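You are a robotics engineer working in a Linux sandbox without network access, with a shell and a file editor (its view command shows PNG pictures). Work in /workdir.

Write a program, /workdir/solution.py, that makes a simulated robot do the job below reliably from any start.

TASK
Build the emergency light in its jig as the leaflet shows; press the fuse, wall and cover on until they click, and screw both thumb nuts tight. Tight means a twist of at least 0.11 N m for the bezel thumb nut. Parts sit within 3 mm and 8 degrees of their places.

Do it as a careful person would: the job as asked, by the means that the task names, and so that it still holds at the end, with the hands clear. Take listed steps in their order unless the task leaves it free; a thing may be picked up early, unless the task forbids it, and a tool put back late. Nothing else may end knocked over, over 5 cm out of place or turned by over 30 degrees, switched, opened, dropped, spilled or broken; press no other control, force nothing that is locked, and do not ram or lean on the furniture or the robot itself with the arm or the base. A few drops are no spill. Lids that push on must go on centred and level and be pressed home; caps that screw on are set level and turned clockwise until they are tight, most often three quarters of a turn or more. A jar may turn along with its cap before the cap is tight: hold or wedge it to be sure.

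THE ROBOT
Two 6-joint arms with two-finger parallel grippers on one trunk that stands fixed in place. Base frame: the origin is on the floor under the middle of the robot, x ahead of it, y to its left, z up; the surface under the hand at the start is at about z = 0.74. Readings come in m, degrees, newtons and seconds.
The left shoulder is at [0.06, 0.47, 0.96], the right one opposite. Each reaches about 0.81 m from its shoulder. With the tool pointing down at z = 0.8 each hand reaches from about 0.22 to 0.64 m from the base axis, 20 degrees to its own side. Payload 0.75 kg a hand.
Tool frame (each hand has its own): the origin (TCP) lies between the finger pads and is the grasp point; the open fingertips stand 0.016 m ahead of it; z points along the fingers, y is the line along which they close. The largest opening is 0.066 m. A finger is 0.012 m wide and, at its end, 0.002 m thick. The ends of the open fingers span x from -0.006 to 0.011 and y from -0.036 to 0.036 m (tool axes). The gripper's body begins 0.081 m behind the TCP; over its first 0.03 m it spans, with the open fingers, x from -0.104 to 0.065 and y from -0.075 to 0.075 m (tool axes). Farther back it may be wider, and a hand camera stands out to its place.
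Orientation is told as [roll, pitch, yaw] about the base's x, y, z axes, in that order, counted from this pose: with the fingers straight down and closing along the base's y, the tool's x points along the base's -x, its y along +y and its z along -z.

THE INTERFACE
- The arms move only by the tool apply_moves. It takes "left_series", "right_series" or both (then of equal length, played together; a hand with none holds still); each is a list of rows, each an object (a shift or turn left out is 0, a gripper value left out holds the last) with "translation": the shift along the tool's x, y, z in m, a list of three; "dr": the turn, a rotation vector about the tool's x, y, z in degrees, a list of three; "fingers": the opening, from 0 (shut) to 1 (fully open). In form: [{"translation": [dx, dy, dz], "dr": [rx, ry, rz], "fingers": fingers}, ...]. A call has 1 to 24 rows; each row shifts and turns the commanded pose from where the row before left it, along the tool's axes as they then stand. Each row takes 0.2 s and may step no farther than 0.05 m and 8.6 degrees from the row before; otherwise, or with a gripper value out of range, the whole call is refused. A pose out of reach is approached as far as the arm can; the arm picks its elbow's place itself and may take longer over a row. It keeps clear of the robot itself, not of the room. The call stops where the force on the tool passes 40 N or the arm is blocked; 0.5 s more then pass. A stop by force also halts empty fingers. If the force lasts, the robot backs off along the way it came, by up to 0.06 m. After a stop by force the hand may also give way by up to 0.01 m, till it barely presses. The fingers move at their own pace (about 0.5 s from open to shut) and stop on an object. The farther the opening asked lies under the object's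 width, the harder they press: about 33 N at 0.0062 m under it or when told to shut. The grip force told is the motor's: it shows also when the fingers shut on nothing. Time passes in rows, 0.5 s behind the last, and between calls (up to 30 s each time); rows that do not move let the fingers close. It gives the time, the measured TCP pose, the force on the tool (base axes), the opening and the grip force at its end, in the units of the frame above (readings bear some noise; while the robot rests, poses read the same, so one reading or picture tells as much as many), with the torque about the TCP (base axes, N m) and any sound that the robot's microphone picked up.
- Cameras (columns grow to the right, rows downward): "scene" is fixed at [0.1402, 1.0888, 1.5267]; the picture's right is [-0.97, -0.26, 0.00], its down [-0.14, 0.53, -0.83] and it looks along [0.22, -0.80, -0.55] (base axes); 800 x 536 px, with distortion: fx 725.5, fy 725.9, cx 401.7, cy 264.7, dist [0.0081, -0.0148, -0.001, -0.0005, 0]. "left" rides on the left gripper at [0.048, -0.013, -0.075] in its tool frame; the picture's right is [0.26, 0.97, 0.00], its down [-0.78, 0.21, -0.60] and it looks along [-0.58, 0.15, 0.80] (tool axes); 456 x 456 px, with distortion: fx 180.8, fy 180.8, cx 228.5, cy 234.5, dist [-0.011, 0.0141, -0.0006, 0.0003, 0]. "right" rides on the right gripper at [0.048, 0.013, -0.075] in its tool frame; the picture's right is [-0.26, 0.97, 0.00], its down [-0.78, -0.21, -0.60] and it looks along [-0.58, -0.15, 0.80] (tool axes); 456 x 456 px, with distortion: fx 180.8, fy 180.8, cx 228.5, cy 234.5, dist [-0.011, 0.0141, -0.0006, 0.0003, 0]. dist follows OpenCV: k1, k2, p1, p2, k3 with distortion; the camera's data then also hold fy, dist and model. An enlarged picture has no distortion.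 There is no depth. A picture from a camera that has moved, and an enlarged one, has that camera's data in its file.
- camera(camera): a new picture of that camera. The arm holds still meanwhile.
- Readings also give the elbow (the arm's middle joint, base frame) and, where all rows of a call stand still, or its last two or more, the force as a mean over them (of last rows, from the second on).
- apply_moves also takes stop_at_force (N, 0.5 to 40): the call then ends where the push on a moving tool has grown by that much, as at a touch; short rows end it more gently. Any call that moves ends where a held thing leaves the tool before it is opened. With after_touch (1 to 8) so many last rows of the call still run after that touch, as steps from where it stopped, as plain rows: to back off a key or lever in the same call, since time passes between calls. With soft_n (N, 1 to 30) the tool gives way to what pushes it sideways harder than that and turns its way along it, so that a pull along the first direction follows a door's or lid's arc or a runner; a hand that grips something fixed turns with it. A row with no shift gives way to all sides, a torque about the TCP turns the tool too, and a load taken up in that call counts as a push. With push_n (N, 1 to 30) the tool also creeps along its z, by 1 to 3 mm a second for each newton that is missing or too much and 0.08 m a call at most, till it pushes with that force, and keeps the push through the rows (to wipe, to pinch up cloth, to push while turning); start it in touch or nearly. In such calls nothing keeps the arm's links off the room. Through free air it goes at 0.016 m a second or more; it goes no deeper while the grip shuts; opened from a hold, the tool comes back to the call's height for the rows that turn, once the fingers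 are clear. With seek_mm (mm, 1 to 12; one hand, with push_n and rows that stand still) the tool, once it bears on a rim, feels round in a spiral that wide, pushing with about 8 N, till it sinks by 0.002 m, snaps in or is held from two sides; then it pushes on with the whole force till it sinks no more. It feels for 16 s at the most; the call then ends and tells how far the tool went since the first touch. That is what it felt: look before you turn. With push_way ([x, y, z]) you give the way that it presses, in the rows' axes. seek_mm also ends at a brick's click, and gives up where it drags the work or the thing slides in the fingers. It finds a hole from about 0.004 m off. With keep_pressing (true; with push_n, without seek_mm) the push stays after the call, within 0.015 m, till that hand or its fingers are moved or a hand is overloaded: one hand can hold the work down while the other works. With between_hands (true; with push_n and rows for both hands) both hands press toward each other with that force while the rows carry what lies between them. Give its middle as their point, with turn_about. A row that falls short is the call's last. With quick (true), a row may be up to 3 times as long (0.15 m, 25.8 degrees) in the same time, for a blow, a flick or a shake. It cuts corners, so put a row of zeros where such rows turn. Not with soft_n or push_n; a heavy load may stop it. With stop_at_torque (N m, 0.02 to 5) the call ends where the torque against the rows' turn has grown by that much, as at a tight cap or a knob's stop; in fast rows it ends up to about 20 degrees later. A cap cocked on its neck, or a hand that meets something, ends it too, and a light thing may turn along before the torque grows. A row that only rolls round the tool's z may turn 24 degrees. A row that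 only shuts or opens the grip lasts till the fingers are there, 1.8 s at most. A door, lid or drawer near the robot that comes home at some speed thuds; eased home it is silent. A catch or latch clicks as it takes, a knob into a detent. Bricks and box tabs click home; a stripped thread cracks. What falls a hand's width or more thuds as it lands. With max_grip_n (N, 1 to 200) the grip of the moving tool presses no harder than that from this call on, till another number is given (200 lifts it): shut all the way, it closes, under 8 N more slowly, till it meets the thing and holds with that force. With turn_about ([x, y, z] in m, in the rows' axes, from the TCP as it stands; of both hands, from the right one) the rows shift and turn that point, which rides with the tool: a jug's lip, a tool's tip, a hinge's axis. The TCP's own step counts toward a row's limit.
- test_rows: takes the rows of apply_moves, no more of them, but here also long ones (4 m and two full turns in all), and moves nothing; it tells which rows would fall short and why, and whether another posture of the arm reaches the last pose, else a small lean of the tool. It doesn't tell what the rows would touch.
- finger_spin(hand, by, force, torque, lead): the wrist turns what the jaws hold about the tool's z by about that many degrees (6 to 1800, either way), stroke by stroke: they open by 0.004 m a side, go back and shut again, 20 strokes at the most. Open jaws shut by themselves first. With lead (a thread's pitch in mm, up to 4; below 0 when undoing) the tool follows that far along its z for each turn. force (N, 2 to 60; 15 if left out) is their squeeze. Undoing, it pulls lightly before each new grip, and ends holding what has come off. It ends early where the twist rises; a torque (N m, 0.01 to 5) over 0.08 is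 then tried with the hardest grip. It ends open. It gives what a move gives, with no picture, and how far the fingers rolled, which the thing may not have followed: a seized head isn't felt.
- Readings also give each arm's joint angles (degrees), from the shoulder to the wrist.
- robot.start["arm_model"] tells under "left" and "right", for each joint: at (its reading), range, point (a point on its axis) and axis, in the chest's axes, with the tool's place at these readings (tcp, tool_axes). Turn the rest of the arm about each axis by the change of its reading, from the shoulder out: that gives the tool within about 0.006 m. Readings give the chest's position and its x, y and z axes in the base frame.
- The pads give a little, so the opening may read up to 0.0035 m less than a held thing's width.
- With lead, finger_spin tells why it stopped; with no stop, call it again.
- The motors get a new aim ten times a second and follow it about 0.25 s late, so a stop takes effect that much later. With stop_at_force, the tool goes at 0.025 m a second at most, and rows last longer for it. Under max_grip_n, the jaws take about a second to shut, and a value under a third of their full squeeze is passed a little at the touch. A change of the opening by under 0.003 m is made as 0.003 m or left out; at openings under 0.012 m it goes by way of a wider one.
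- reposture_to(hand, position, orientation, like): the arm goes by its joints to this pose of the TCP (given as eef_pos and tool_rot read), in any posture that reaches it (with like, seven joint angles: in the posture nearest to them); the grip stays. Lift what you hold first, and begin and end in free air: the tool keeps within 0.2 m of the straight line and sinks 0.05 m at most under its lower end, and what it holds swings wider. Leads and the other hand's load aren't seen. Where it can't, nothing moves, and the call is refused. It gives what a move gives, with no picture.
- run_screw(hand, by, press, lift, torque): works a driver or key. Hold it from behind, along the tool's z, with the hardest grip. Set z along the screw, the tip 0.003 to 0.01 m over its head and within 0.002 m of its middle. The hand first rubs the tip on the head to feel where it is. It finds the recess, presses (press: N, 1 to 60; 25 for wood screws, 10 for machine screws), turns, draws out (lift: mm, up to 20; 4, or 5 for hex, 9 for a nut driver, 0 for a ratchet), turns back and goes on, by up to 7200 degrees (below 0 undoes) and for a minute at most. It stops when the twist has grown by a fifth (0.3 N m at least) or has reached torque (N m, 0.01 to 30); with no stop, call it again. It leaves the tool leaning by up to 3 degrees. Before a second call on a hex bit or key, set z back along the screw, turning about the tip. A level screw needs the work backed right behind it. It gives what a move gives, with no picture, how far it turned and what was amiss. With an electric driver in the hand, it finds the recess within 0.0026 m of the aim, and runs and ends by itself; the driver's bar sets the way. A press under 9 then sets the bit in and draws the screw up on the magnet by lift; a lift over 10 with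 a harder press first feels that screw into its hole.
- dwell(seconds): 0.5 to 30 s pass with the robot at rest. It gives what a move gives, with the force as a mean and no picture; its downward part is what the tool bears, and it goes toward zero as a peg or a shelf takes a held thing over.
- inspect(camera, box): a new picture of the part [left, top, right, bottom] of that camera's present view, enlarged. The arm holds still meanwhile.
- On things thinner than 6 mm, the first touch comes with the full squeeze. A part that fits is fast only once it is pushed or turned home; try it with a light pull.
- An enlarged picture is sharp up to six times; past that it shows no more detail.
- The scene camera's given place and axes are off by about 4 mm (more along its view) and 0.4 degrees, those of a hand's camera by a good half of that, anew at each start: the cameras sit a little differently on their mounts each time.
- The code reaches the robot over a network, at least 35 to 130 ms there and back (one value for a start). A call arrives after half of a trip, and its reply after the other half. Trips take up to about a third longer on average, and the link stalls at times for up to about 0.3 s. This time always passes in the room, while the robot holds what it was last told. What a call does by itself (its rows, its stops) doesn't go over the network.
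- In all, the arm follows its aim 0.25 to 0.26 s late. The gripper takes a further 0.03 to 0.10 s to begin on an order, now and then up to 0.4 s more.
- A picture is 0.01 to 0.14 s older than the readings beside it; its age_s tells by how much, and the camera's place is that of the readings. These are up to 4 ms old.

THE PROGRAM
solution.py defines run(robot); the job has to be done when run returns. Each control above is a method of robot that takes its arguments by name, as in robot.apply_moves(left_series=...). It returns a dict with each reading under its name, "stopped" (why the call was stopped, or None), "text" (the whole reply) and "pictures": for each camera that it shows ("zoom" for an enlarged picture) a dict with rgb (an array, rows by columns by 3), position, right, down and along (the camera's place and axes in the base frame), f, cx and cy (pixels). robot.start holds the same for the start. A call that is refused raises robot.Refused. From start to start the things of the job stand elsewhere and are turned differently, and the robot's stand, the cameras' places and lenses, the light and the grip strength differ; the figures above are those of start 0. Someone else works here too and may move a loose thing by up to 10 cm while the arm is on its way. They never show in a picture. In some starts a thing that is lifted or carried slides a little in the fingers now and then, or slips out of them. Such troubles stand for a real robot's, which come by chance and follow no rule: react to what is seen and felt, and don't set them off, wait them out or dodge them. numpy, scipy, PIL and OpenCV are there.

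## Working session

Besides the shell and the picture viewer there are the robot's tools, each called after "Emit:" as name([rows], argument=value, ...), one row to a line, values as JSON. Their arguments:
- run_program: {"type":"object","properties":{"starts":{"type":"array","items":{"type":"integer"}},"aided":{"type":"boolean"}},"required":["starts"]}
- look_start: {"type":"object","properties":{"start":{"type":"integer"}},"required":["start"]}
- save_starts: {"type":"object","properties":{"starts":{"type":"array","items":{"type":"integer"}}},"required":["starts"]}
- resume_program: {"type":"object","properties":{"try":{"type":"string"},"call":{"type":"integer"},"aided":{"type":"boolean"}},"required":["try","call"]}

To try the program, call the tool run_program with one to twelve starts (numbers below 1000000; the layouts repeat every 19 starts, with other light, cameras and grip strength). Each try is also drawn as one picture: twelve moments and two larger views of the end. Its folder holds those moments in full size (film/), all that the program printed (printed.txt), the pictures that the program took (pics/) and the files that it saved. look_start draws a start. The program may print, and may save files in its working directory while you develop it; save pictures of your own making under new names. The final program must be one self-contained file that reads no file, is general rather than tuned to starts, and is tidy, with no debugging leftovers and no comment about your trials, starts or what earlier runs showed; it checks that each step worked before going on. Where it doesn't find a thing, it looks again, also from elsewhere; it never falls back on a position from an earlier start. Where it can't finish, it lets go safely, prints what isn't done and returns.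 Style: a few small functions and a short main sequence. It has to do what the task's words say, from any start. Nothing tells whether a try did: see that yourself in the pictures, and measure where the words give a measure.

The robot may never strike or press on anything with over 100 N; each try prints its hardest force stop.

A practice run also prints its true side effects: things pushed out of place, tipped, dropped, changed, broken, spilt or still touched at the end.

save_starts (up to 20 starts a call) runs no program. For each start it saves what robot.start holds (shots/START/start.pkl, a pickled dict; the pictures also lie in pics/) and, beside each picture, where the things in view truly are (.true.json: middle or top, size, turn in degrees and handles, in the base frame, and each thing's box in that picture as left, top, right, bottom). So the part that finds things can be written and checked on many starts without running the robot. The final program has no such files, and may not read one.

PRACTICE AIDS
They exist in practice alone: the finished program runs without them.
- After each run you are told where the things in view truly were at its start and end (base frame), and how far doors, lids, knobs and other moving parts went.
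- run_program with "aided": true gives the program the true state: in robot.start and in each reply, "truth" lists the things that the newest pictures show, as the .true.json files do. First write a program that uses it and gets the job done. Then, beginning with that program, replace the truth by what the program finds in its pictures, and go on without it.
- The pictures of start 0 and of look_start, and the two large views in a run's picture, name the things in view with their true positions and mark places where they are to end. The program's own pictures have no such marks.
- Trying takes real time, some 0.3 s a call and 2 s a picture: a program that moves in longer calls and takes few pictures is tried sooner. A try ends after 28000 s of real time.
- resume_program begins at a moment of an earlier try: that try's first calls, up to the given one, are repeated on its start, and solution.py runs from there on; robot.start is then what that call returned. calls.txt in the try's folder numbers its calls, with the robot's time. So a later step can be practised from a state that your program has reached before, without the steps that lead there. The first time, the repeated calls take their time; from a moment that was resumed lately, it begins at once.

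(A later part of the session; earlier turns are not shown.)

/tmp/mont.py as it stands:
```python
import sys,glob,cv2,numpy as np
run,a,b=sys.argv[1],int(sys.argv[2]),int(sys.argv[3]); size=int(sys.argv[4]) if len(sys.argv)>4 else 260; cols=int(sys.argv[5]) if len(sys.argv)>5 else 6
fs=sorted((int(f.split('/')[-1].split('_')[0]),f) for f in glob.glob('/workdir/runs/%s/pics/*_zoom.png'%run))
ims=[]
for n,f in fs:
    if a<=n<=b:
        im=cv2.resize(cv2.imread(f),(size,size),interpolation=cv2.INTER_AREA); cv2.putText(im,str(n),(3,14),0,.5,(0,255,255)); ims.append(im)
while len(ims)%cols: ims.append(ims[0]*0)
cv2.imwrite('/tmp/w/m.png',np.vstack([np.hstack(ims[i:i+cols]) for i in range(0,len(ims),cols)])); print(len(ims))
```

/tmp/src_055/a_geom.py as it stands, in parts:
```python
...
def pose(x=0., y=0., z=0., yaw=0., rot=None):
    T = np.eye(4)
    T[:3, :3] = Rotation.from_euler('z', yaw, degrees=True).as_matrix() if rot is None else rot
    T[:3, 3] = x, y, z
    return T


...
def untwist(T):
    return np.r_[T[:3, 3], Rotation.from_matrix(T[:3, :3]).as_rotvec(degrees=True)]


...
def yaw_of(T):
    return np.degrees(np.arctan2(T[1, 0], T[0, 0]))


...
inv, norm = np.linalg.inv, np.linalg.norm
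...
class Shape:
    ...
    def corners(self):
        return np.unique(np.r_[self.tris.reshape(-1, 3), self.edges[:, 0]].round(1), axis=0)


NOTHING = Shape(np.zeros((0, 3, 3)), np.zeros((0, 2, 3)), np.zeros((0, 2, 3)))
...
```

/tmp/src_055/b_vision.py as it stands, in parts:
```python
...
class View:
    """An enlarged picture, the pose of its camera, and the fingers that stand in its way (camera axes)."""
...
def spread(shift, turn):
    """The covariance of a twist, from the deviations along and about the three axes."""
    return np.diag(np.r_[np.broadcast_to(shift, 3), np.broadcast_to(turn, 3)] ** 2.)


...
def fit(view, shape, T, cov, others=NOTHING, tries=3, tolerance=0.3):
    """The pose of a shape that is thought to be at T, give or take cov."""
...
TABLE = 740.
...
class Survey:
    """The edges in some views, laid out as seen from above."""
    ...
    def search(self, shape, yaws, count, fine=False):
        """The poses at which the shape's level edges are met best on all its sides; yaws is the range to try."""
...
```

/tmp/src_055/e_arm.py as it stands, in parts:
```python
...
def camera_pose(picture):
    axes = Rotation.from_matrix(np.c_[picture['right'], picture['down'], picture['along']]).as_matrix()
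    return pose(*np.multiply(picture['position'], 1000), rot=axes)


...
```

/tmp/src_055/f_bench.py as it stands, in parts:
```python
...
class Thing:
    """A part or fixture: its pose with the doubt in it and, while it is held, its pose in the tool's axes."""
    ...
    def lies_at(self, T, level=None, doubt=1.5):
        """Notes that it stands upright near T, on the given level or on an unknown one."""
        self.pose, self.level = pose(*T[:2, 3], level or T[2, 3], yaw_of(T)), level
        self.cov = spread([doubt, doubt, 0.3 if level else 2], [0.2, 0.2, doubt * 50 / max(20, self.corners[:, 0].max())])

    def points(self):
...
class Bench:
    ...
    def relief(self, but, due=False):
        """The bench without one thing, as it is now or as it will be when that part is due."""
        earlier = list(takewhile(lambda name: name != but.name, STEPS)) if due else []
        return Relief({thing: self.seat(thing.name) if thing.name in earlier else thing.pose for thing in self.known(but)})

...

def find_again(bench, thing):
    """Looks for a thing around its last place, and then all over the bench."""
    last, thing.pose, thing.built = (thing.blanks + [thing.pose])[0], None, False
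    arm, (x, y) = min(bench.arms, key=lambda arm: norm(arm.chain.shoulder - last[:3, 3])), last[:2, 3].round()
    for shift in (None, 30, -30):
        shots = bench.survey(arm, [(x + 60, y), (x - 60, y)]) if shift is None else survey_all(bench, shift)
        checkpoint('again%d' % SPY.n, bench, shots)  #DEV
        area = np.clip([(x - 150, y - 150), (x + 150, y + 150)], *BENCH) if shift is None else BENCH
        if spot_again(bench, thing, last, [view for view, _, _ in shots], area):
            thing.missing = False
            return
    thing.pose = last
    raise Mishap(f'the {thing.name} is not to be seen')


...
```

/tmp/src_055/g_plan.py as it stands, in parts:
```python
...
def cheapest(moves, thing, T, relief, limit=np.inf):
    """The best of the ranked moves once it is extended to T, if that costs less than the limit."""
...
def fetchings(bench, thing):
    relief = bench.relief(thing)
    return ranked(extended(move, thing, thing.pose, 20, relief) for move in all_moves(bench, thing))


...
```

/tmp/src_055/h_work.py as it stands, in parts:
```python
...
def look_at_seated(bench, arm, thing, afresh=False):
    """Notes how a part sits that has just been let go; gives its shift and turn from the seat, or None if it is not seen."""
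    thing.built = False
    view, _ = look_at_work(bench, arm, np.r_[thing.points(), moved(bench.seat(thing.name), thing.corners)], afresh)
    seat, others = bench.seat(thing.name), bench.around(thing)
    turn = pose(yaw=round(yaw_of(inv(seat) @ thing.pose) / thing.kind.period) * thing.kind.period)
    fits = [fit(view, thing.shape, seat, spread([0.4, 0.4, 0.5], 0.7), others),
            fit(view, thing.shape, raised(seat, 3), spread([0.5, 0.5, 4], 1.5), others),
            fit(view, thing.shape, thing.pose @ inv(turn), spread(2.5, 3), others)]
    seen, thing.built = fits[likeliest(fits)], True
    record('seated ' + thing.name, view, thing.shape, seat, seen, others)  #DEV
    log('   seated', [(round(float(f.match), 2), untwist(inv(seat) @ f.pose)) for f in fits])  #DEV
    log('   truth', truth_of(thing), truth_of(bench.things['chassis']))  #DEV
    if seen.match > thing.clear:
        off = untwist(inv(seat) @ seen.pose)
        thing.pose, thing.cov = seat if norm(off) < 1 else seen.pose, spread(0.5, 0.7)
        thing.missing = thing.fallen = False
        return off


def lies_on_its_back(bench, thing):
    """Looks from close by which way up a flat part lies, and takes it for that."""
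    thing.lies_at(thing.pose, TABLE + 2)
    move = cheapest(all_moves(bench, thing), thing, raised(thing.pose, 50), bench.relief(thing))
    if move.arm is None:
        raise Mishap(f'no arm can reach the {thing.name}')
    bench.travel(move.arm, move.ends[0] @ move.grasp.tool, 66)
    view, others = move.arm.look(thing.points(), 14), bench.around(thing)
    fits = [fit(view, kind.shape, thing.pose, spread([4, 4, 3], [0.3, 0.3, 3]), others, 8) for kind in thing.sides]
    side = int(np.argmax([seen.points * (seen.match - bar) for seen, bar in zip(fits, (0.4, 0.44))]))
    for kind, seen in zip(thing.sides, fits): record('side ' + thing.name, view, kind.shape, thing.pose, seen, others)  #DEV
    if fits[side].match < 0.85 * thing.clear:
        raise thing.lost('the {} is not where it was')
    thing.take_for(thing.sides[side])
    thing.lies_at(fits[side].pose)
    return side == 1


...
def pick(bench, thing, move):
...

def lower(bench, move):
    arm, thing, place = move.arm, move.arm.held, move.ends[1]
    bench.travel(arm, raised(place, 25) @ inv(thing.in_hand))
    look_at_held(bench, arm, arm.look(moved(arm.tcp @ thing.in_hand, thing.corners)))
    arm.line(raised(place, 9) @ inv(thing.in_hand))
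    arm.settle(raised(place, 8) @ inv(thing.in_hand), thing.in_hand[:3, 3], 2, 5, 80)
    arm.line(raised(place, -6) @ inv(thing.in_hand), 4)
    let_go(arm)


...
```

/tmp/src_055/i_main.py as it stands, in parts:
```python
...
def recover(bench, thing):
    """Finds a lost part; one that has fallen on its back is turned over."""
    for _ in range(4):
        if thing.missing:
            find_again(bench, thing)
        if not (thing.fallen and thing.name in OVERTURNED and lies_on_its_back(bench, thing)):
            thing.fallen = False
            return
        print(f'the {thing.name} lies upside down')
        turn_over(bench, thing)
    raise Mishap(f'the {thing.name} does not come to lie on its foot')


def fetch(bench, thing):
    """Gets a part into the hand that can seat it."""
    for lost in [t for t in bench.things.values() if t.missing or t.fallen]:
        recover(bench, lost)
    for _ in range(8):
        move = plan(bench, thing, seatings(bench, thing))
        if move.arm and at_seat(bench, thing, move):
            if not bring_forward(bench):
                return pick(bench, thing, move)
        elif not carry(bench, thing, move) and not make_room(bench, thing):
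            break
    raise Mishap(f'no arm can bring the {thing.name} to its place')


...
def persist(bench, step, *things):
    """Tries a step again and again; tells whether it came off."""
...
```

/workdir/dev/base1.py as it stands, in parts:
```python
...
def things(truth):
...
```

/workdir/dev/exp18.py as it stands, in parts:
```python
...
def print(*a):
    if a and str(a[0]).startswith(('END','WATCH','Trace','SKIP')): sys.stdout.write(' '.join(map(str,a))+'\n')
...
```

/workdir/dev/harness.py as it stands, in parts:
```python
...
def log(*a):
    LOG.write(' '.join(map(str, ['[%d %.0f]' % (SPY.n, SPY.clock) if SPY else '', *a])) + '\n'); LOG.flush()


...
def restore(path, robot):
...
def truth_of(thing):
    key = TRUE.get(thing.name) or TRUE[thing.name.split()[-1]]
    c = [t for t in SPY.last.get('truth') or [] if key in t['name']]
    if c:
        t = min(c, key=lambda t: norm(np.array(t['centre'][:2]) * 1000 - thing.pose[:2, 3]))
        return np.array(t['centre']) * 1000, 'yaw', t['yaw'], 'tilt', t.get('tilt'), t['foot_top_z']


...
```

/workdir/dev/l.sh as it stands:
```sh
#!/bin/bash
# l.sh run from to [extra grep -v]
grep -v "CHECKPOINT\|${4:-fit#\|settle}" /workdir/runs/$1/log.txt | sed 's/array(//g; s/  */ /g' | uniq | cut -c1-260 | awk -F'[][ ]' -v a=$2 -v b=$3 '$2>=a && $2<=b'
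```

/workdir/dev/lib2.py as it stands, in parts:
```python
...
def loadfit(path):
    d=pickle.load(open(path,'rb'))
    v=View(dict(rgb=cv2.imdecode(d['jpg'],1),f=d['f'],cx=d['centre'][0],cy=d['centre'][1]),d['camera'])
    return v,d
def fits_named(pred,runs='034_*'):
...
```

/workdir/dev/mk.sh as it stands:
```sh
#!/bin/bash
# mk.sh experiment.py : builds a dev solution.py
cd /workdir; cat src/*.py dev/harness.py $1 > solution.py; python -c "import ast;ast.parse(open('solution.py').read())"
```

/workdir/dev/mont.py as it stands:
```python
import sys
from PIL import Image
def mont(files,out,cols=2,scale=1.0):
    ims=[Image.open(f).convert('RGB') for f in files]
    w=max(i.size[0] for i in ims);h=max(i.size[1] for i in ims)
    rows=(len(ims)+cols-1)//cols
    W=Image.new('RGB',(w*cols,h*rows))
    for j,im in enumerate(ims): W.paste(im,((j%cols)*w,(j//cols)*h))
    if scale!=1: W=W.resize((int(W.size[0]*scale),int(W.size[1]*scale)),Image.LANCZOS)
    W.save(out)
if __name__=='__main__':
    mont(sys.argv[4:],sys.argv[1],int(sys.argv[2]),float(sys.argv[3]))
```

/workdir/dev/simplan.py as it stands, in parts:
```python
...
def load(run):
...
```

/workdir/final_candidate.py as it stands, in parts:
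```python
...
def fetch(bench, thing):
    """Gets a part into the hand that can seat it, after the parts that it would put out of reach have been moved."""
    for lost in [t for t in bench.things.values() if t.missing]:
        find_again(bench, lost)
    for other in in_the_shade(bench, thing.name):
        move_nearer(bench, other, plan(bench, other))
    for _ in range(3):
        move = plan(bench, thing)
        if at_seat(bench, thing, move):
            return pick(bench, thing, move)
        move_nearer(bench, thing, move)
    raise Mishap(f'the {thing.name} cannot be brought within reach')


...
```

View /tmp/w/m.png

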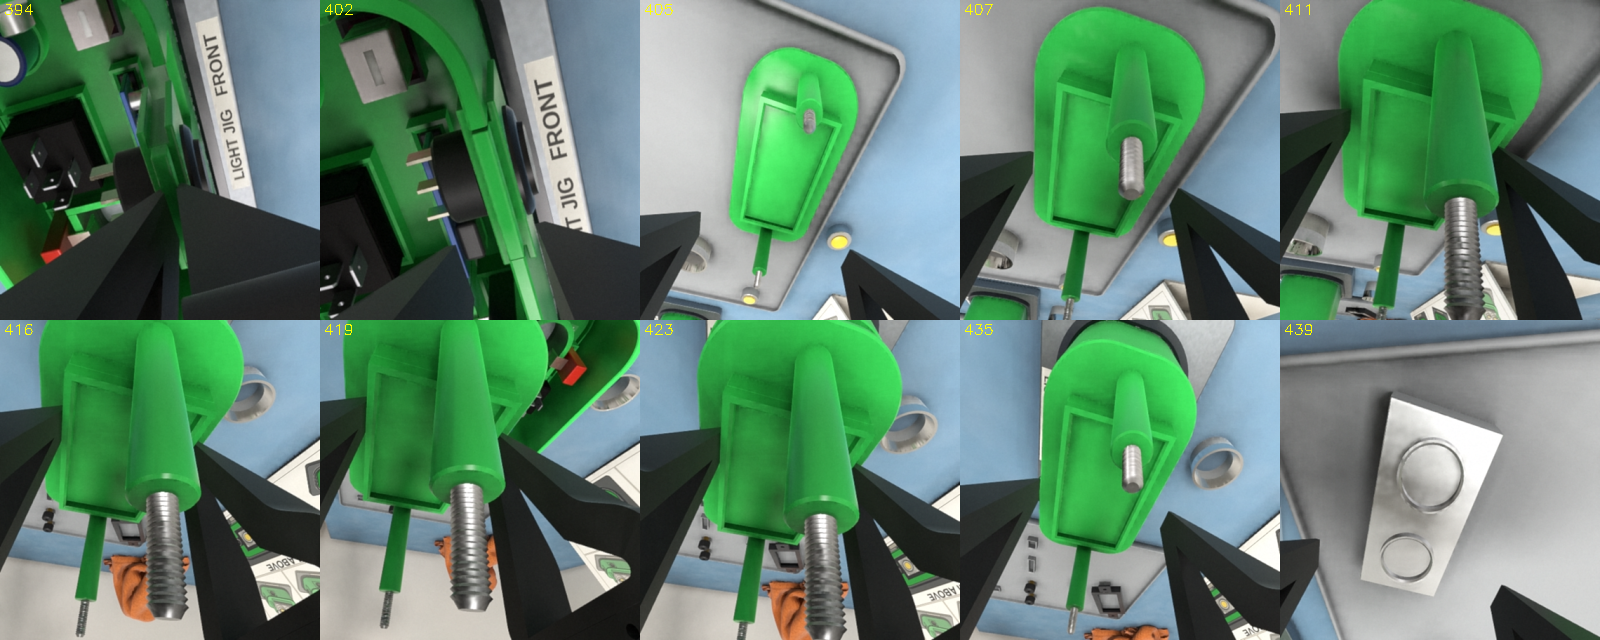

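```bash
cd /workdir; python /tmp/mont.py 055_start124 439 490 320 5
```

```text
25
```

View /tmp/w/m.png

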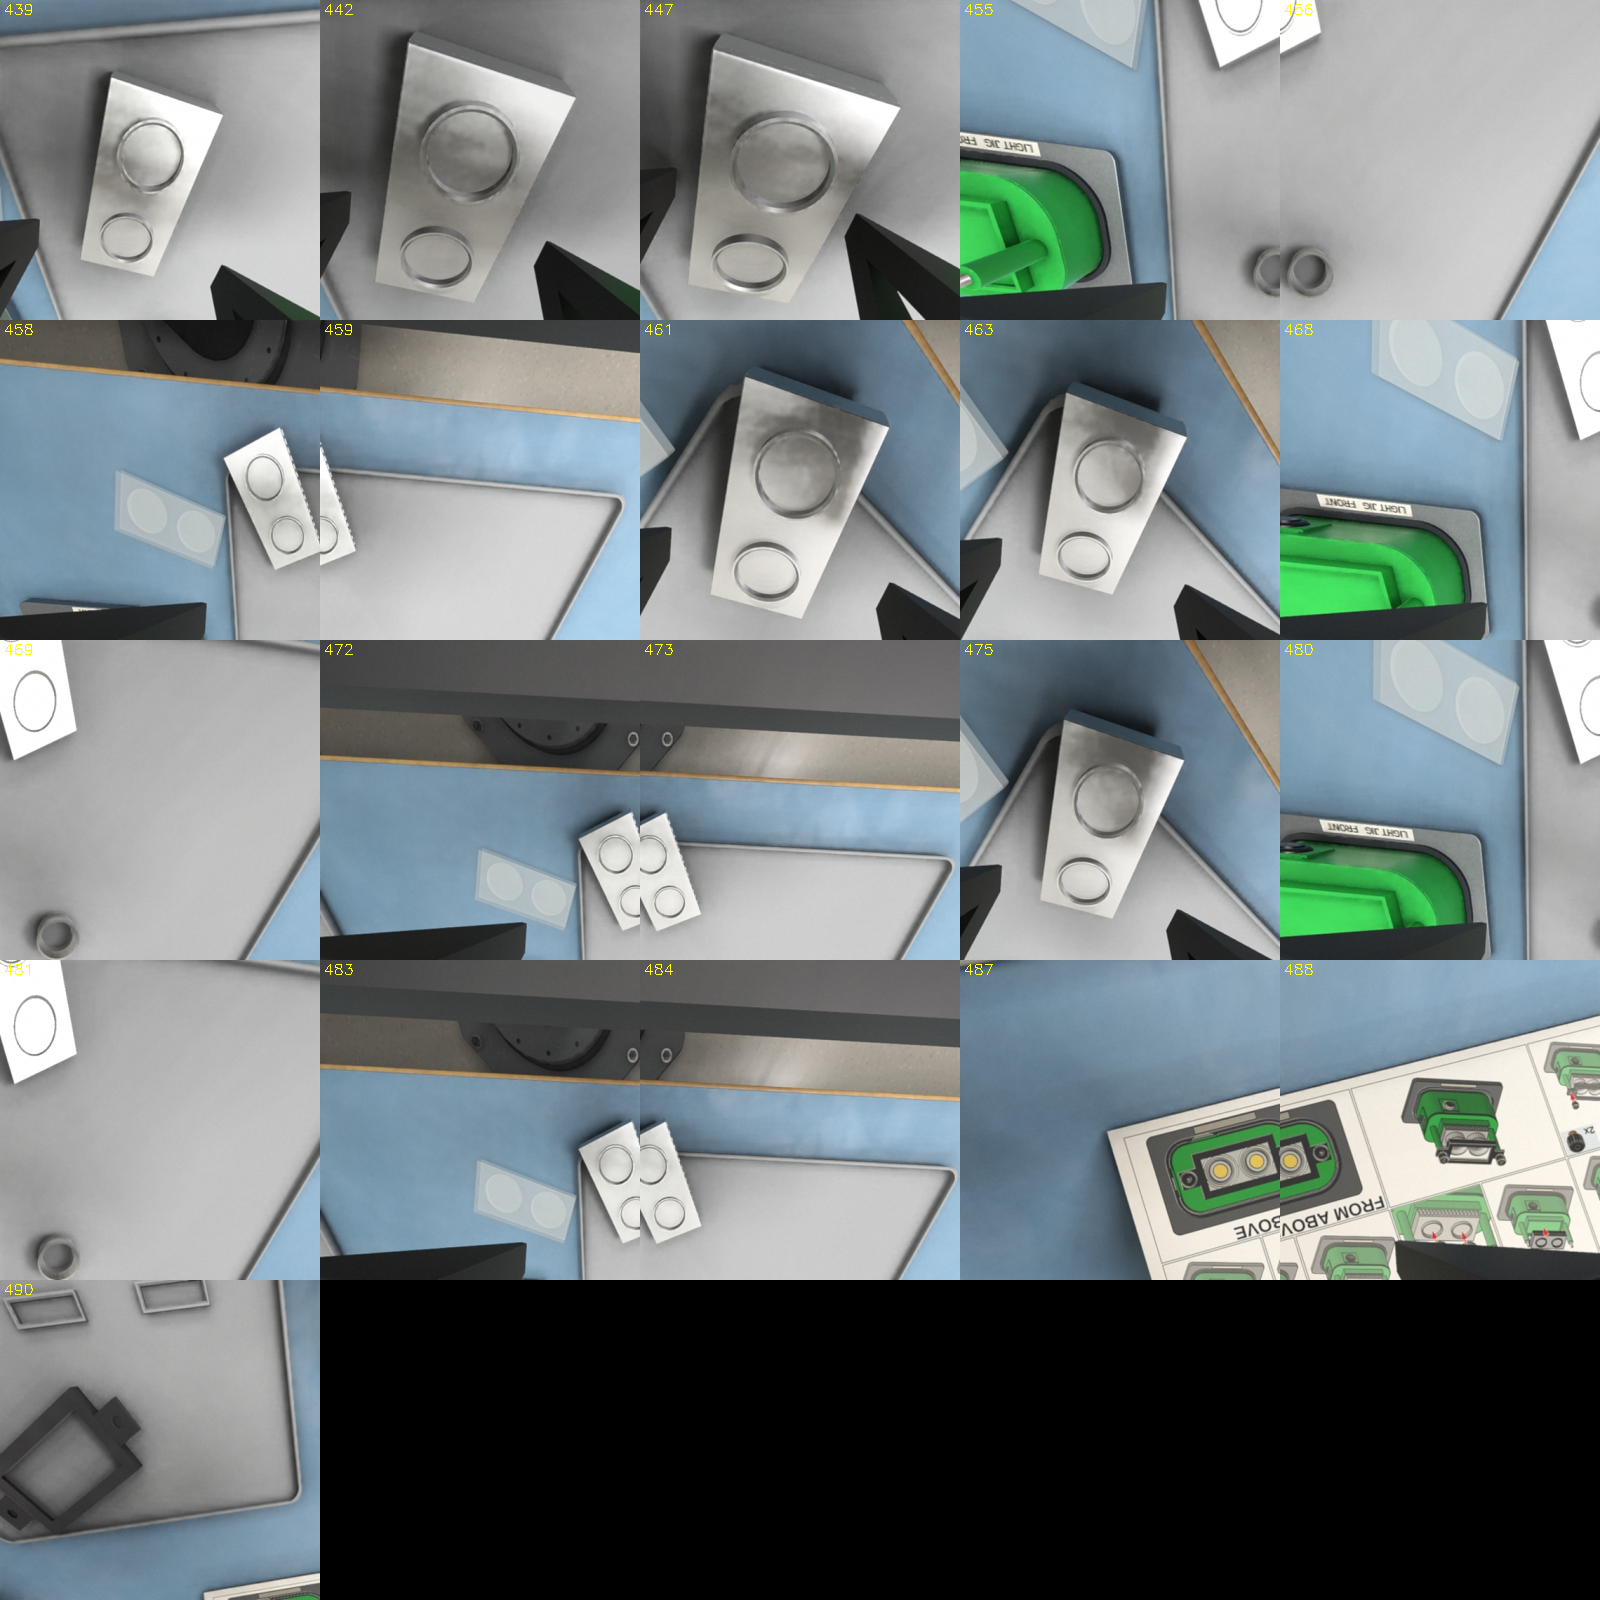

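```bash
cd /workdir; python - <<'EOF'
p='src/f_bench.py'; s=open(p).read()
s=s.replace('''        """Notes that it stands upright near T, on the given level or on an unknown one."""
        self.pose, self.level = pose(*T[:2, 3], level or T[2, 3], yaw_of(T)), level
        self.cov = spread([doubt, doubt, 0.3 if level else 2], [0.2, 0.2, doubt * 50 / max(20, self.corners[:, 0].max())])
''','''        """Notes that it stands near T, on the given level or on an unknown one; after a fall it may lie aslant."""
        self.pose, self.level = pose(*T[:2, 3], level or T[2, 3], yaw_of(T)), level
        rise, tilt = (4, 5) if self.fallen else (0.3 if level else 2, 0.2)
        self.cov = spread([doubt, doubt, rise], [tilt, tilt, doubt * 50 / max(20, self.corners[:, 0].max())])
''')
s=s.replace('''            thing.missing = False
            return
    thing.pose = last''','''            return
    thing.pose = last''')
open(p,'w').write(s)
p='src/h_work.py'; s=open(p).read()
s=s.replace("    thing.lies_at(thing.pose, TABLE + 2)\n","    thing.lies_at(thing.pose, TABLE + 3, 4)\n")
s=s.replace("spread([4, 4, 3], [0.3, 0.3, 3]), others, 8)","thing.cov, others, 12)")
s=s.replace("    thing.lies_at(fits[side].pose)\n","    thing.pose, thing.cov = fits[side].pose, spread(1.5, 1)\n")
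s=s.replace('''    lower(bench, move)
    thing.missing = True
''','''    lower(bench, move)
''')
open(p,'w').write(s)
p='src/i_main.py'; s=open(p).read()
s=s.replace('''        if thing.missing:
            find_again(bench, thing)
''','''        find_again(bench, thing)
''').replace('''            thing.fallen = False
            return
''','''            thing.missing = False
            return
''').replace("if t.missing or t.fallen]","if t.missing]")
open(p,'w').write(s)
EOF
cat > /tmp/t63.py <<'EOF'
exec(open('/workdir/dev/lib2.py').read())
QUIET=True
def pic(run,k):
    j=json.load(open('/workdir/runs/%s/pics/%d_zoom.json'%(run,k))); im=cv2.imread('/workdir/runs/%s/pics/%d_zoom.png'%(run,k))[...,::-1]
    return View(dict(j,rgb=np.ascontiguousarray(im)),camera_pose(j))
def side(v,t,T):
    t.lies_at(T,T[2,3],4)
    fits=[fit(v,k.shape,t.pose,t.cov,NOTHING,12) for k in t.sides]
    return fits,int(np.argmax([seen.points * (seen.match - bar) for seen, bar in zip(fits, (0.4, 0.44))]))
rng=np.random.default_rng(0)
if sys.argv[1]=='a':
  for run,name,ks in (('055_start124','sink',(461,463,475)),('050_start105','lens',(590,592,610,612))):
    t=Thing(name); t.fallen=True
    for k in ks:
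        v=pic(run,k); T=Survey([v]).search(t.shape,(0,180),1)[0][1]
        for rep in range(4):
            fits,s=side(v,t,pose(*rng.normal(0,2,3))@T)
            print(k,s,[round(float(f.match),2) for f in fits],fits[s].pose[:3,3],untwist(pose(yaw=-yaw_of(fits[s].pose))@fits[s].pose)[3:5])
else:
  for name in ('lens','sink','bezel'):
    t=Thing(name); t.fallen=True; out=[]
    for run,k,nm,m,n,path in fits_named(lambda nm,m,n: nm==name and m>.4,'04[78]_*'):
        v,d=loadfit(path)
        if not 125<norm((v.camera-d['pose'])[:3,3])<190: continue
        fits,s=side(v,t,pose(*rng.normal(0,2,3))@d['pose']); e=untwist(inv(d['pose'])@fits[0].pose)
        out.append('%s%.2f:%.2f(%.0f,%.0f)'%('WRONG '*s,fits[0].match,fits[1].match,norm(e[:3]),norm(e[3:])))
    print(name,len(out),'  '.join(out),flush=True)
EOF
export OMP_NUM_THREADS=1 OPENBLAS_NUM_THREADS=1; (timeout 400 python /tmp/t63.py a > /tmp/a.txt 2>&1 & timeout 400 python /tmp/t63.py b > /tmp/b.txt 2>&1; wait); cat /tmp/a.txt /tmp/b.txt
```

```text
461 0 [0.82, 0.95] [270.59 184.09 747.19] [2.88 4.94]
461 0 [0.82, 0.95] [270.59 184.09 747.19] [2.87 4.93]
461 0 [0.82, 0.95] [270.6  184.1  747.18] [2.9  4.92]
461 0 [0.82, 0.95] [270.59 184.09 747.19] [2.88 4.94]
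463 0 [0.8, 0.97] [270.6  183.9  747.73] [3.09 4.99]
463 0 [0.8, 0.97] [270.6  183.9  747.74] [3.06 4.99]
463 0 [0.8, 0.97] [270.6  183.91 747.73] [3.09 4.98]
463 0 [0.8, 0.97] [270.61 183.89 747.74] [3.03 4.98]
475 0 [0.76, 0.96] [270.45 183.97 747.24] [3.14 5.07]
475 0 [0.76, 0.96] [270.44 183.96 747.25] [3.15 5.08]
475 0 [0.76, 0.96] [270.44 183.96 747.25] [3.15 5.08]
475 0 [0.76, 0.96] [270.44 183.97 747.25] [3.16 5.07]
590 0 [0.83, 0.69] [292.74  89.   739.06] [-1.36 -1.5 ]
590 0 [0.83, 0.58] [292.74  89.   739.06] [-1.38 -1.5 ]
590 0 [0.83, 0.7] [292.74  89.   739.06] [-1.37 -1.5 ]
590 0 [0.84, 0.71] [292.74  89.02 739.09] [-1.35 -1.51]
592 0 [0.83, 0.61] [291.65  88.64 739.17] [-1.81 -1.27]
592 0 [0.83, 0.61] [291.66  88.64 739.16] [-1.83 -1.27]
592 0 [0.83, 0.61] [291.66  88.64 739.16] [-1.83 -1.27]
592 0 [0.82, 0.59] [291.66  88.62 739.14] [-1.86 -1.25]
610 1 [0.6, 0.89] [324.93  81.09 740.78] [-1.67 -0.63]
610 1 [0.59, 0.89] [324.93  81.09 740.77] [-1.67 -0.63]
610 1 [0.59, 0.89] [324.94  81.1  740.79] [-1.71 -0.65]
610 1 [0.6, 0.89] [324.93  81.09 740.78] [-1.65 -0.63]
612 1 [0.55, 0.93] [324.27  81.15 741.38] [-1.48 -0.99]
612 1 [0.61, 0.93] [324.27  81.14 741.37] [-1.47 -0.99]
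612 1 [0.61, 0.93] [324.27  81.15 741.38] [-1.47 -1.  ]
612 1 [0.61, 0.93] [324.27  81.13 741.35] [-1.5  -0.97]
lens 28 0.78:0.57(0,1)  0.79:0.60(0,1)  0.80:0.63(0,1)  0.68:0.59(1,1)  0.78:0.57(0,1)  0.72:0.54(0,1)  0.78:0.71(0,1)  0.82:0.59(0,0)  0.79:0.57(0,1)  0.76:0.68(0,1)  0.80:0.64(0,1)  0.83:0.72(0,0)  0.79:0.56(0,1)  0.73:0.50(1,1)  0.76:0.70(0,1)  0.60:0.56(1,1)  0.83:0.68(0,1)  0.54:0.42(1,1)  0.56:0.47(2,1)  0.77:0.57(1,1)  0.79:0.65(0,1)  0.80:0.63(0,1)  0.78:0.61(0,1)  0.57:0.49(1,1)  WRONG 0.50:0.59(3,2)  0.78:0.62(0,1)  0.78:0.66(0,1)  0.82:0.71(0,1)
sink 40 0.81:0.96(0,0)  0.75:0.90(0,0)  0.74:0.86(0,0)  0.77:0.89(0,0)  0.77:0.74(0,0)  0.79:0.89(0,0)  0.66:0.84(0,1)  0.78:0.94(0,0)  0.42:0.42(0,1)  0.72:0.84(0,0)  0.76:0.91(0,0)  0.84:0.92(0,0)  0.82:0.95(0,0)  0.76:0.88(0,0)  0.74:0.80(0,0)  0.80:0.94(0,0)  0.81:0.94(0,0)  0.74:0.90(0,0)  0.61:0.73(0,0)  0.69:0.85(1,0)  0.82:0.95(0,0)  0.71:0.88(0,0)  0.79:0.88(0,0)  0.81:0.96(0,0)  0.83:0.95(0,0)  0.82:0.96(0,0)  0.69:0.80(0,0)  0.77:0.87(0,0)  0.77:0.95(0,0)  0.80:0.92(0,0)  0.80:0.94(0,0)  0.75:0.88(0,1)  0.71:0.86(0,0)  0.78:0.92(0,0)  0.70:0.88(0,0)  0.79:0.93(0,0)  0.69:0.83(0,0)  0.77:0.93(0,0)  0.83:0.95(0,0)  0.84:0.96(0,0)
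bezel 24 0.79:0.40(0,0)  0.77:0.43(0,1)  0.65:0.37(1,0)  0.81:0.47(0,1)  0.79:0.39(0,0)  0.79:0.45(0,0)  0.74:0.38(0,1)  0.80:0.40(0,0)  0.87:0.44(0,0)  0.87:0.41(0,0)  0.69:0.34(0,0)  0.76:0.34(0,1)  0.79:0.36(0,0)  0.77:0.46(0,0)  0.78:0.43(0,0)  0.79:0.39(0,0)  0.73:0.38(0,0)  0.79:0.39(0,0)  0.73:0.43(0,1)  0.67:0.37(0,0)  0.81:0.39(0,0)  0.88:0.43(0,0)  0.89:0.41(0,0)  0.76:0.38(0,0)
```

```bash
cd /workdir; cat > dev/exp31.py <<'EOF'
LIMIT=600
def strand(bench, thing, T):
    move=cheapest(fetchings(bench,thing),thing,T,bench.relief(thing))
    pick(bench,thing,move); lower(bench,move)
    thing.missing=thing.fallen=True
    log('STRANDED',thing.name,truth_of(thing))
def dev_run(robot):
    bench,_,_=restore('/workdir/runs/048_start86/ck_after_fit_the_cover.pkl',robot)
    for name,T in (('sink',pose(272,186,750,26)),('left led',None),('right led',None),('left cup',pose(400,172,750)),('right cup',None),('lens',pose(340,178,748,70))):
        thing=bench.things[name]
        if T is not None: persist(bench,strand,thing,T)
        ok=persist(bench,fit_part,thing); print(name,ok)
        if not ok: break
    persist(bench,clear_away)
EOF
dev/mk.sh dev/exp31.py
```

```text
(no output)
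```

Emit:
resume_program(try="048_start86", call=405, aided=true)

```text
start 86: the program ran to its end; ended at 946 s after 227 calls; force stops 0; side effects: none; picture: runs/056_start86/film.png
truly, at the start (base frame, m): light chassis middle [0.296, 0.35, 0.759], turned -90.0 degrees; heat sink middle [0.303, 0.207, 0.754], turned -18.0 degrees; lamp lens middle [0.29, 0.094, 0.746], turned -108.0 degrees; reflector cup middle [0.44, 0.236, 0.756], turned -90.0 degrees; led module middle [0.584, 0.301, 0.748], turned -7.0 degrees; reflector cup middle [0.519, 0.025, 0.752], turned 177.0 degrees; led module middle [0.516, 0.172, 0.752], turned -90.0 degrees; lens bezel middle [0.509, -0.273, 0.75], turned 113.0 degrees; red battery contact middle [0.36, -0.144, 0.763], turned -91.0 degrees; black battery contact middle [0.292, -0.143, 0.763], turned -91.0 degrees; changeover relay middle [0.298, -0.2, 0.762], turned -91.0 degrees; charger board middle [0.362, -0.201, 0.757], turned -91.0 degrees; capacitor middle [0.297, -0.257, 0.757], turned -91.0 degrees; switch panel middle [0.442, -0.165, 0.761], turned -91.0 degrees; socket panel middle [0.438, -0.237, 0.761], turned -91.0 degrees; housing wall middle [0.404, 0.35, 0.772], turned -90.0 degrees
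truly, at the end (base frame, m): light chassis middle [0.424, 0.02, 0.767], turned -90.0 degrees; heat sink middle [0.424, 0.019, 0.836], turned -90.0 degrees; lamp lens middle [0.425, 0.021, 0.87], turned -91.0 degrees; reflector cup middle [0.425, 0.041, 0.854], turned -171.0 degrees; led module middle [0.424, -0.001, 0.85], turned -39.0 degrees; reflector cup middle [0.424, -0.001, 0.854], turned 161.0 degrees; led module middle [0.425, 0.04, 0.85], turned -119.0 degrees; lens bezel middle [0.506, -0.275, 0.75], turned 113.0 degrees; switch panel middle [0.393, -0.008, 0.797], turned -90.0 degrees; housing wall middle [0.424, 0.02, 0.786], turned -90.0 degrees; lamp cover middle [0.424, 0.02, 0.851], turned -90.0 degrees; bezel thumb nut middle [0.36, -0.265, 0.754], turned -90.0 degrees; bezel thumb nut middle [0.359, -0.315, 0.754], turned -90.0 degrees; housing parts tray middle [0.404, 0.288, 0.746], turned -90.0 degrees; electrical parts tray middle [0.402, -0.23, 0.746], turned -90.0 degrees; orange workshop t-shirt middle [0.609, -0.489, 0.776], its own corners (two of the hem, then the upper outer ends) [[0.613, -0.408, 0.742], [0.632, -0.484, 0.741], [0.511, -0.505, 0.741], [0.682, -0.428, 0.743]], the middle of its top edge [0.557, -0.579, 0.742], 17% lying open
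sink True
left led True
right led True
left cup True
right cup True
lens True
END calls 632 clock 945.6 real 225 cpu 32
```

```bash
cd /workdir; dev/l.sh 056_start86 0 900 "settle\|   at \|held\|seated\|work" | grep -v "fit#[0-9]* [a-z ]* m=0.[0-3]" | grep -A14 STRANDED | cut -c1-200
```

```text
[425 671] STRANDED sink ([275., 183., 759.]), 'yaw', 25.0, 'tilt', 6, [0.744, 0.774])
[431 675] fit#4 sink m=0.94 n=335 d=[-2.46 0.27 5.23 2.35 5.26 -0.91]
[431 675] fit#5 sink m=0.79 n=344 d=[ 0.61 -0.1 -0.44 -0.64 0.12 0.1 ]
[431 675] fit#7 sink m=0.45 n=540 d=[-1.27 0.83 2.36 3.6 1.52 -0.3 ]
[431 675] locate sink [(0.94, 0.61, 272.0, 182.0, 747.0), (0.39, 0.24, 237.0, 165.0, 745.0), (0.45, 0.18, 305.0, 207.0, 744.0)]
[433 679] fit#9 side sink m=0.85 n=903 d=[ 0.67 0.98 5.34 2.42 5.3 -0.17]
[433 679] fit#10 side sink m=0.95 n=295 d=[ 0.25 1.16 1.26 2.39 5.51 -0.13]
[433 679] PLAN sink left cost 1.6 lean 10 grasp [0. 0. 7.37] 180 to [421.68 19.46 825.34] 90 stretch [364, 558]
[435 682] fit#11 sink m=0.79 n=750 d=[-0.19 0.26 0.02 0.05 -0.08 -0.01]
[437 684] fit#12 sink m=0.84 n=1018 d=[ 0.15 -0.26 0.21 0.05 0.01 0.01]
[440 688] down 62 [ 1.33 -3.07 2.56 -0.71 -0.22 0.12]
[443 690] fit#13 sink m=0.78 n=1032 d=[-0.06 0.13 0. -0.07 -0.01 0.02]
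[444 691] gripped sink gap 43.3 width 44 slip [ 0.53 0.05 -0.97 -0.18 -0.15 -0.09] 33.6
[452 707] INSERT sink 0.08838004351889595 attempt 0
[456 711] truth ([424., 20., 836.]), 'yaw', -91.0, 'tilt', 0, [0.826, 0.846]) ([424., 20., 767.]), 'yaw', -90.0, 'tilt', 0, [0.752, 0.782])
--
[526 804] STRANDED left cup ([402., 173., 756.]), 'yaw', -121.0, 'tilt', 0, [0.744, 0.768])
[532 808] fit#42 left cup m=0.83 n=162 d=[-1.18 -0.79 0.71 -0.3 0.39 0.97]
[532 808] fit#43 left cup m=0.68 n=134 d=[ 0.51 0.5 0.66 0.29 -0.28 -0.29]
[532 808] fit#47 left cup m=0.71 n=121 d=[ 2.45 5.71 0.63 -12.64 2.96 0.02]
[532 808] locate left cup [(0.83, 0.74, 399.0, 172.0, 743.0), (0.36, 0.37, 402.0, 160.0, 742.0), (0.71, 0.19, 395.0, 168.0, 743.0)]
[532 808] PLAN left cup left cost 0.7 lean 10 grasp [ 0. 0. 10.87] 0 to [422.38 39.75 841.62] -61 stretch [423, 539]
[534 812] fit#48 left cup m=0.91 n=418 d=[ 0.38 0.83 0.69 0.12 -0.49 0.21]
[536 814] fit#49 left cup m=0.93 n=642 d=[ 0.12 0.07 0.56 0.04 -0.04 -0.11]
[537 816] down 56 [0.23 0.14 0.87 0.01 0.19 0.22]
[538 816] fit#50 left cup m=0.94 n=621 d=[-0.22 0.17 -0.24 -0. -0.02 -0.08]
[539 818] gripped left cup gap 37.1 width 38 slip [ 0.24 0.1 0.93 0.06 -0.12 0.3 ] 33.4
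[547 834] INSERT left cup 0.0010020809075967918 attempt 0
[551 838] truth ([425., 39., 854.]), 'yaw', -172.0, 'tilt', 0, [0.842, 0.866]) ([424., 20., 767.]), 'yaw', -90.0, 'tilt', 0, [0.752, 0.782])
[551 838] RESULT left cup [ 0.71 0.65 0.18 0.12 -0.05 -0.01] False
[551 838] PLAN right cup left cost 0.8 lean 15 grasp [ 0. 0. 11.29] 0 to [421.79 -1.31 841.88] -75 stretch [487, 556]
--
[599 900] STRANDED lens ([344., 178., 755.]), 'yaw', -110.0, 'tilt', 7, [0.742, 0.767])
[606 908] fit#70 lens m=0.86 n=195 d=[-0.35 -0.92 2.73 3.87 -3.36 -0.41]
[606 908] fit#71 lens m=0.84 n=168 d=[-0.27 0.43 0.97 0.3 -1.54 0.62]
[606 908] locate lens [(0.86, 0.47, 342.0, 177.0, 746.0), (0.36, 0.15, 328.0, 140.0, 742.0), (0.38, 0.12, 356.0, 212.0, 742.0)]
[608 912] fit#75 side lens m=0.85 n=441 d=[ 0.28 -0.21 3.8 2.58 -5.71 0.04]
[608 912] fit#76 side lens m=0.88 n=429 d=[ 0.76 0.04 -0.44 2.68 -6.4 -0.03]
[608 912] PLAN lens left cost 1.5 lean 15 grasp [0. 0. 6.29] 180 to [422.57 18.37 861.7 ] 89 stretch [370, 554]
[610 915] fit#77 lens m=0.90 n=399 d=[ 0.35 -0.02 0.33 -0.04 0.72 -0.1 ]
[612 917] fit#78 lens m=0.80 n=545 d=[ 0.1 0.08 0.27 -0.03 -0.37 0.08]
[613 919] down 61.7 [ 0.47 1.15 -0.64 0.05 0.26 0.22]
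[615 920] fit#79 lens m=0.81 n=564 d=[-0.11 -0.08 0.08 -0.02 -0.19 0.01]
[616 921] gripped lens gap 42.9 width 43.7 slip [-0.51 0.33 -1.34 -0.07 0.5 -0.2 ] 32.8
[626 936] INSERT lens 0.8532538127150247 attempt 0
[630 940] truth ([425., 21., 870.]), 'yaw', -91.0, 'tilt', 0, [0.863, 0.876]) ([424., 20., 767.]), 'yaw', -90.0, 'tilt', 0, [0.752, 0.782])
[630 940] RESULT lens [-1.29 0.66 -0.1 0.06 0.12 -0.28] False
```

```bash
cd /workdir && ls && wc -l src/*.py && cat dev/final.sh && diff -r src /tmp/src_055; grep -n "lies_on_its_back" -A32 src/f_bench.py | head -120
```

```text
dev
final_candidate.py
pics
runs
shots
solution.py
src
start0
  133 src/a_geom.py
  252 src/b_vision.py
  183 src/c_parts.py
  132 src/d_chain.py
  218 src/e_arm.py
  347 src/f_bench.py
  168 src/g_plan.py
  282 src/h_work.py
  153 src/i_main.py
 1868 total
#!/bin/bash
# builds the stand-alone program
cd /workdir; cat src/*.py | grep -v '#DEV' > ${1:-solution.py}; python -c "import ast;ast.parse(open('${1:-solution.py}').read())"
diff -r src/f_bench.py /tmp/src_055/f_bench.py
27c27
<         """Notes that it stands near T, on the given level or on an unknown one; after a fall it may lie aslant."""
---
>         """Notes that it stands upright near T, on the given level or on an unknown one."""
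29,30c29
<         rise, tilt = (4, 5) if self.fallen else (0.3 if level else 2, 0.2)
<         self.cov = spread([doubt, doubt, rise], [tilt, tilt, doubt * 50 / max(20, self.corners[:, 0].max())])
---
>         self.cov = spread([doubt, doubt, 0.3 if level else 2], [0.2, 0.2, doubt * 50 / max(20, self.corners[:, 0].max())])
330a330
>             thing.missing = False
diff -r src/h_work.py /tmp/src_055/h_work.py
64c64
<     thing.lies_at(thing.pose, TABLE + 3, 4)
---
>     thing.lies_at(thing.pose, TABLE + 2)
70c70
<     fits = [fit(view, kind.shape, thing.pose, thing.cov, others, 12) for kind in thing.sides]
---
>     fits = [fit(view, kind.shape, thing.pose, spread([4, 4, 3], [0.3, 0.3, 3]), others, 8) for kind in thing.sides]
76c76
<     thing.pose, thing.cov = fits[side].pose, spread(1.5, 1)
---
>     thing.lies_at(fits[side].pose)
160a161
>     thing.missing = True
diff -r src/i_main.py /tmp/src_055/i_main.py
33c33,34
<         find_again(bench, thing)
---
>         if thing.missing:
>             find_again(bench, thing)
35c36
<             thing.missing = False
---
>             thing.fallen = False
44c45
<     for lost in [t for t in bench.things.values() if t.missing]:
---
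>     for lost in [t for t in bench.things.values() if t.missing or t.fallen]:
```

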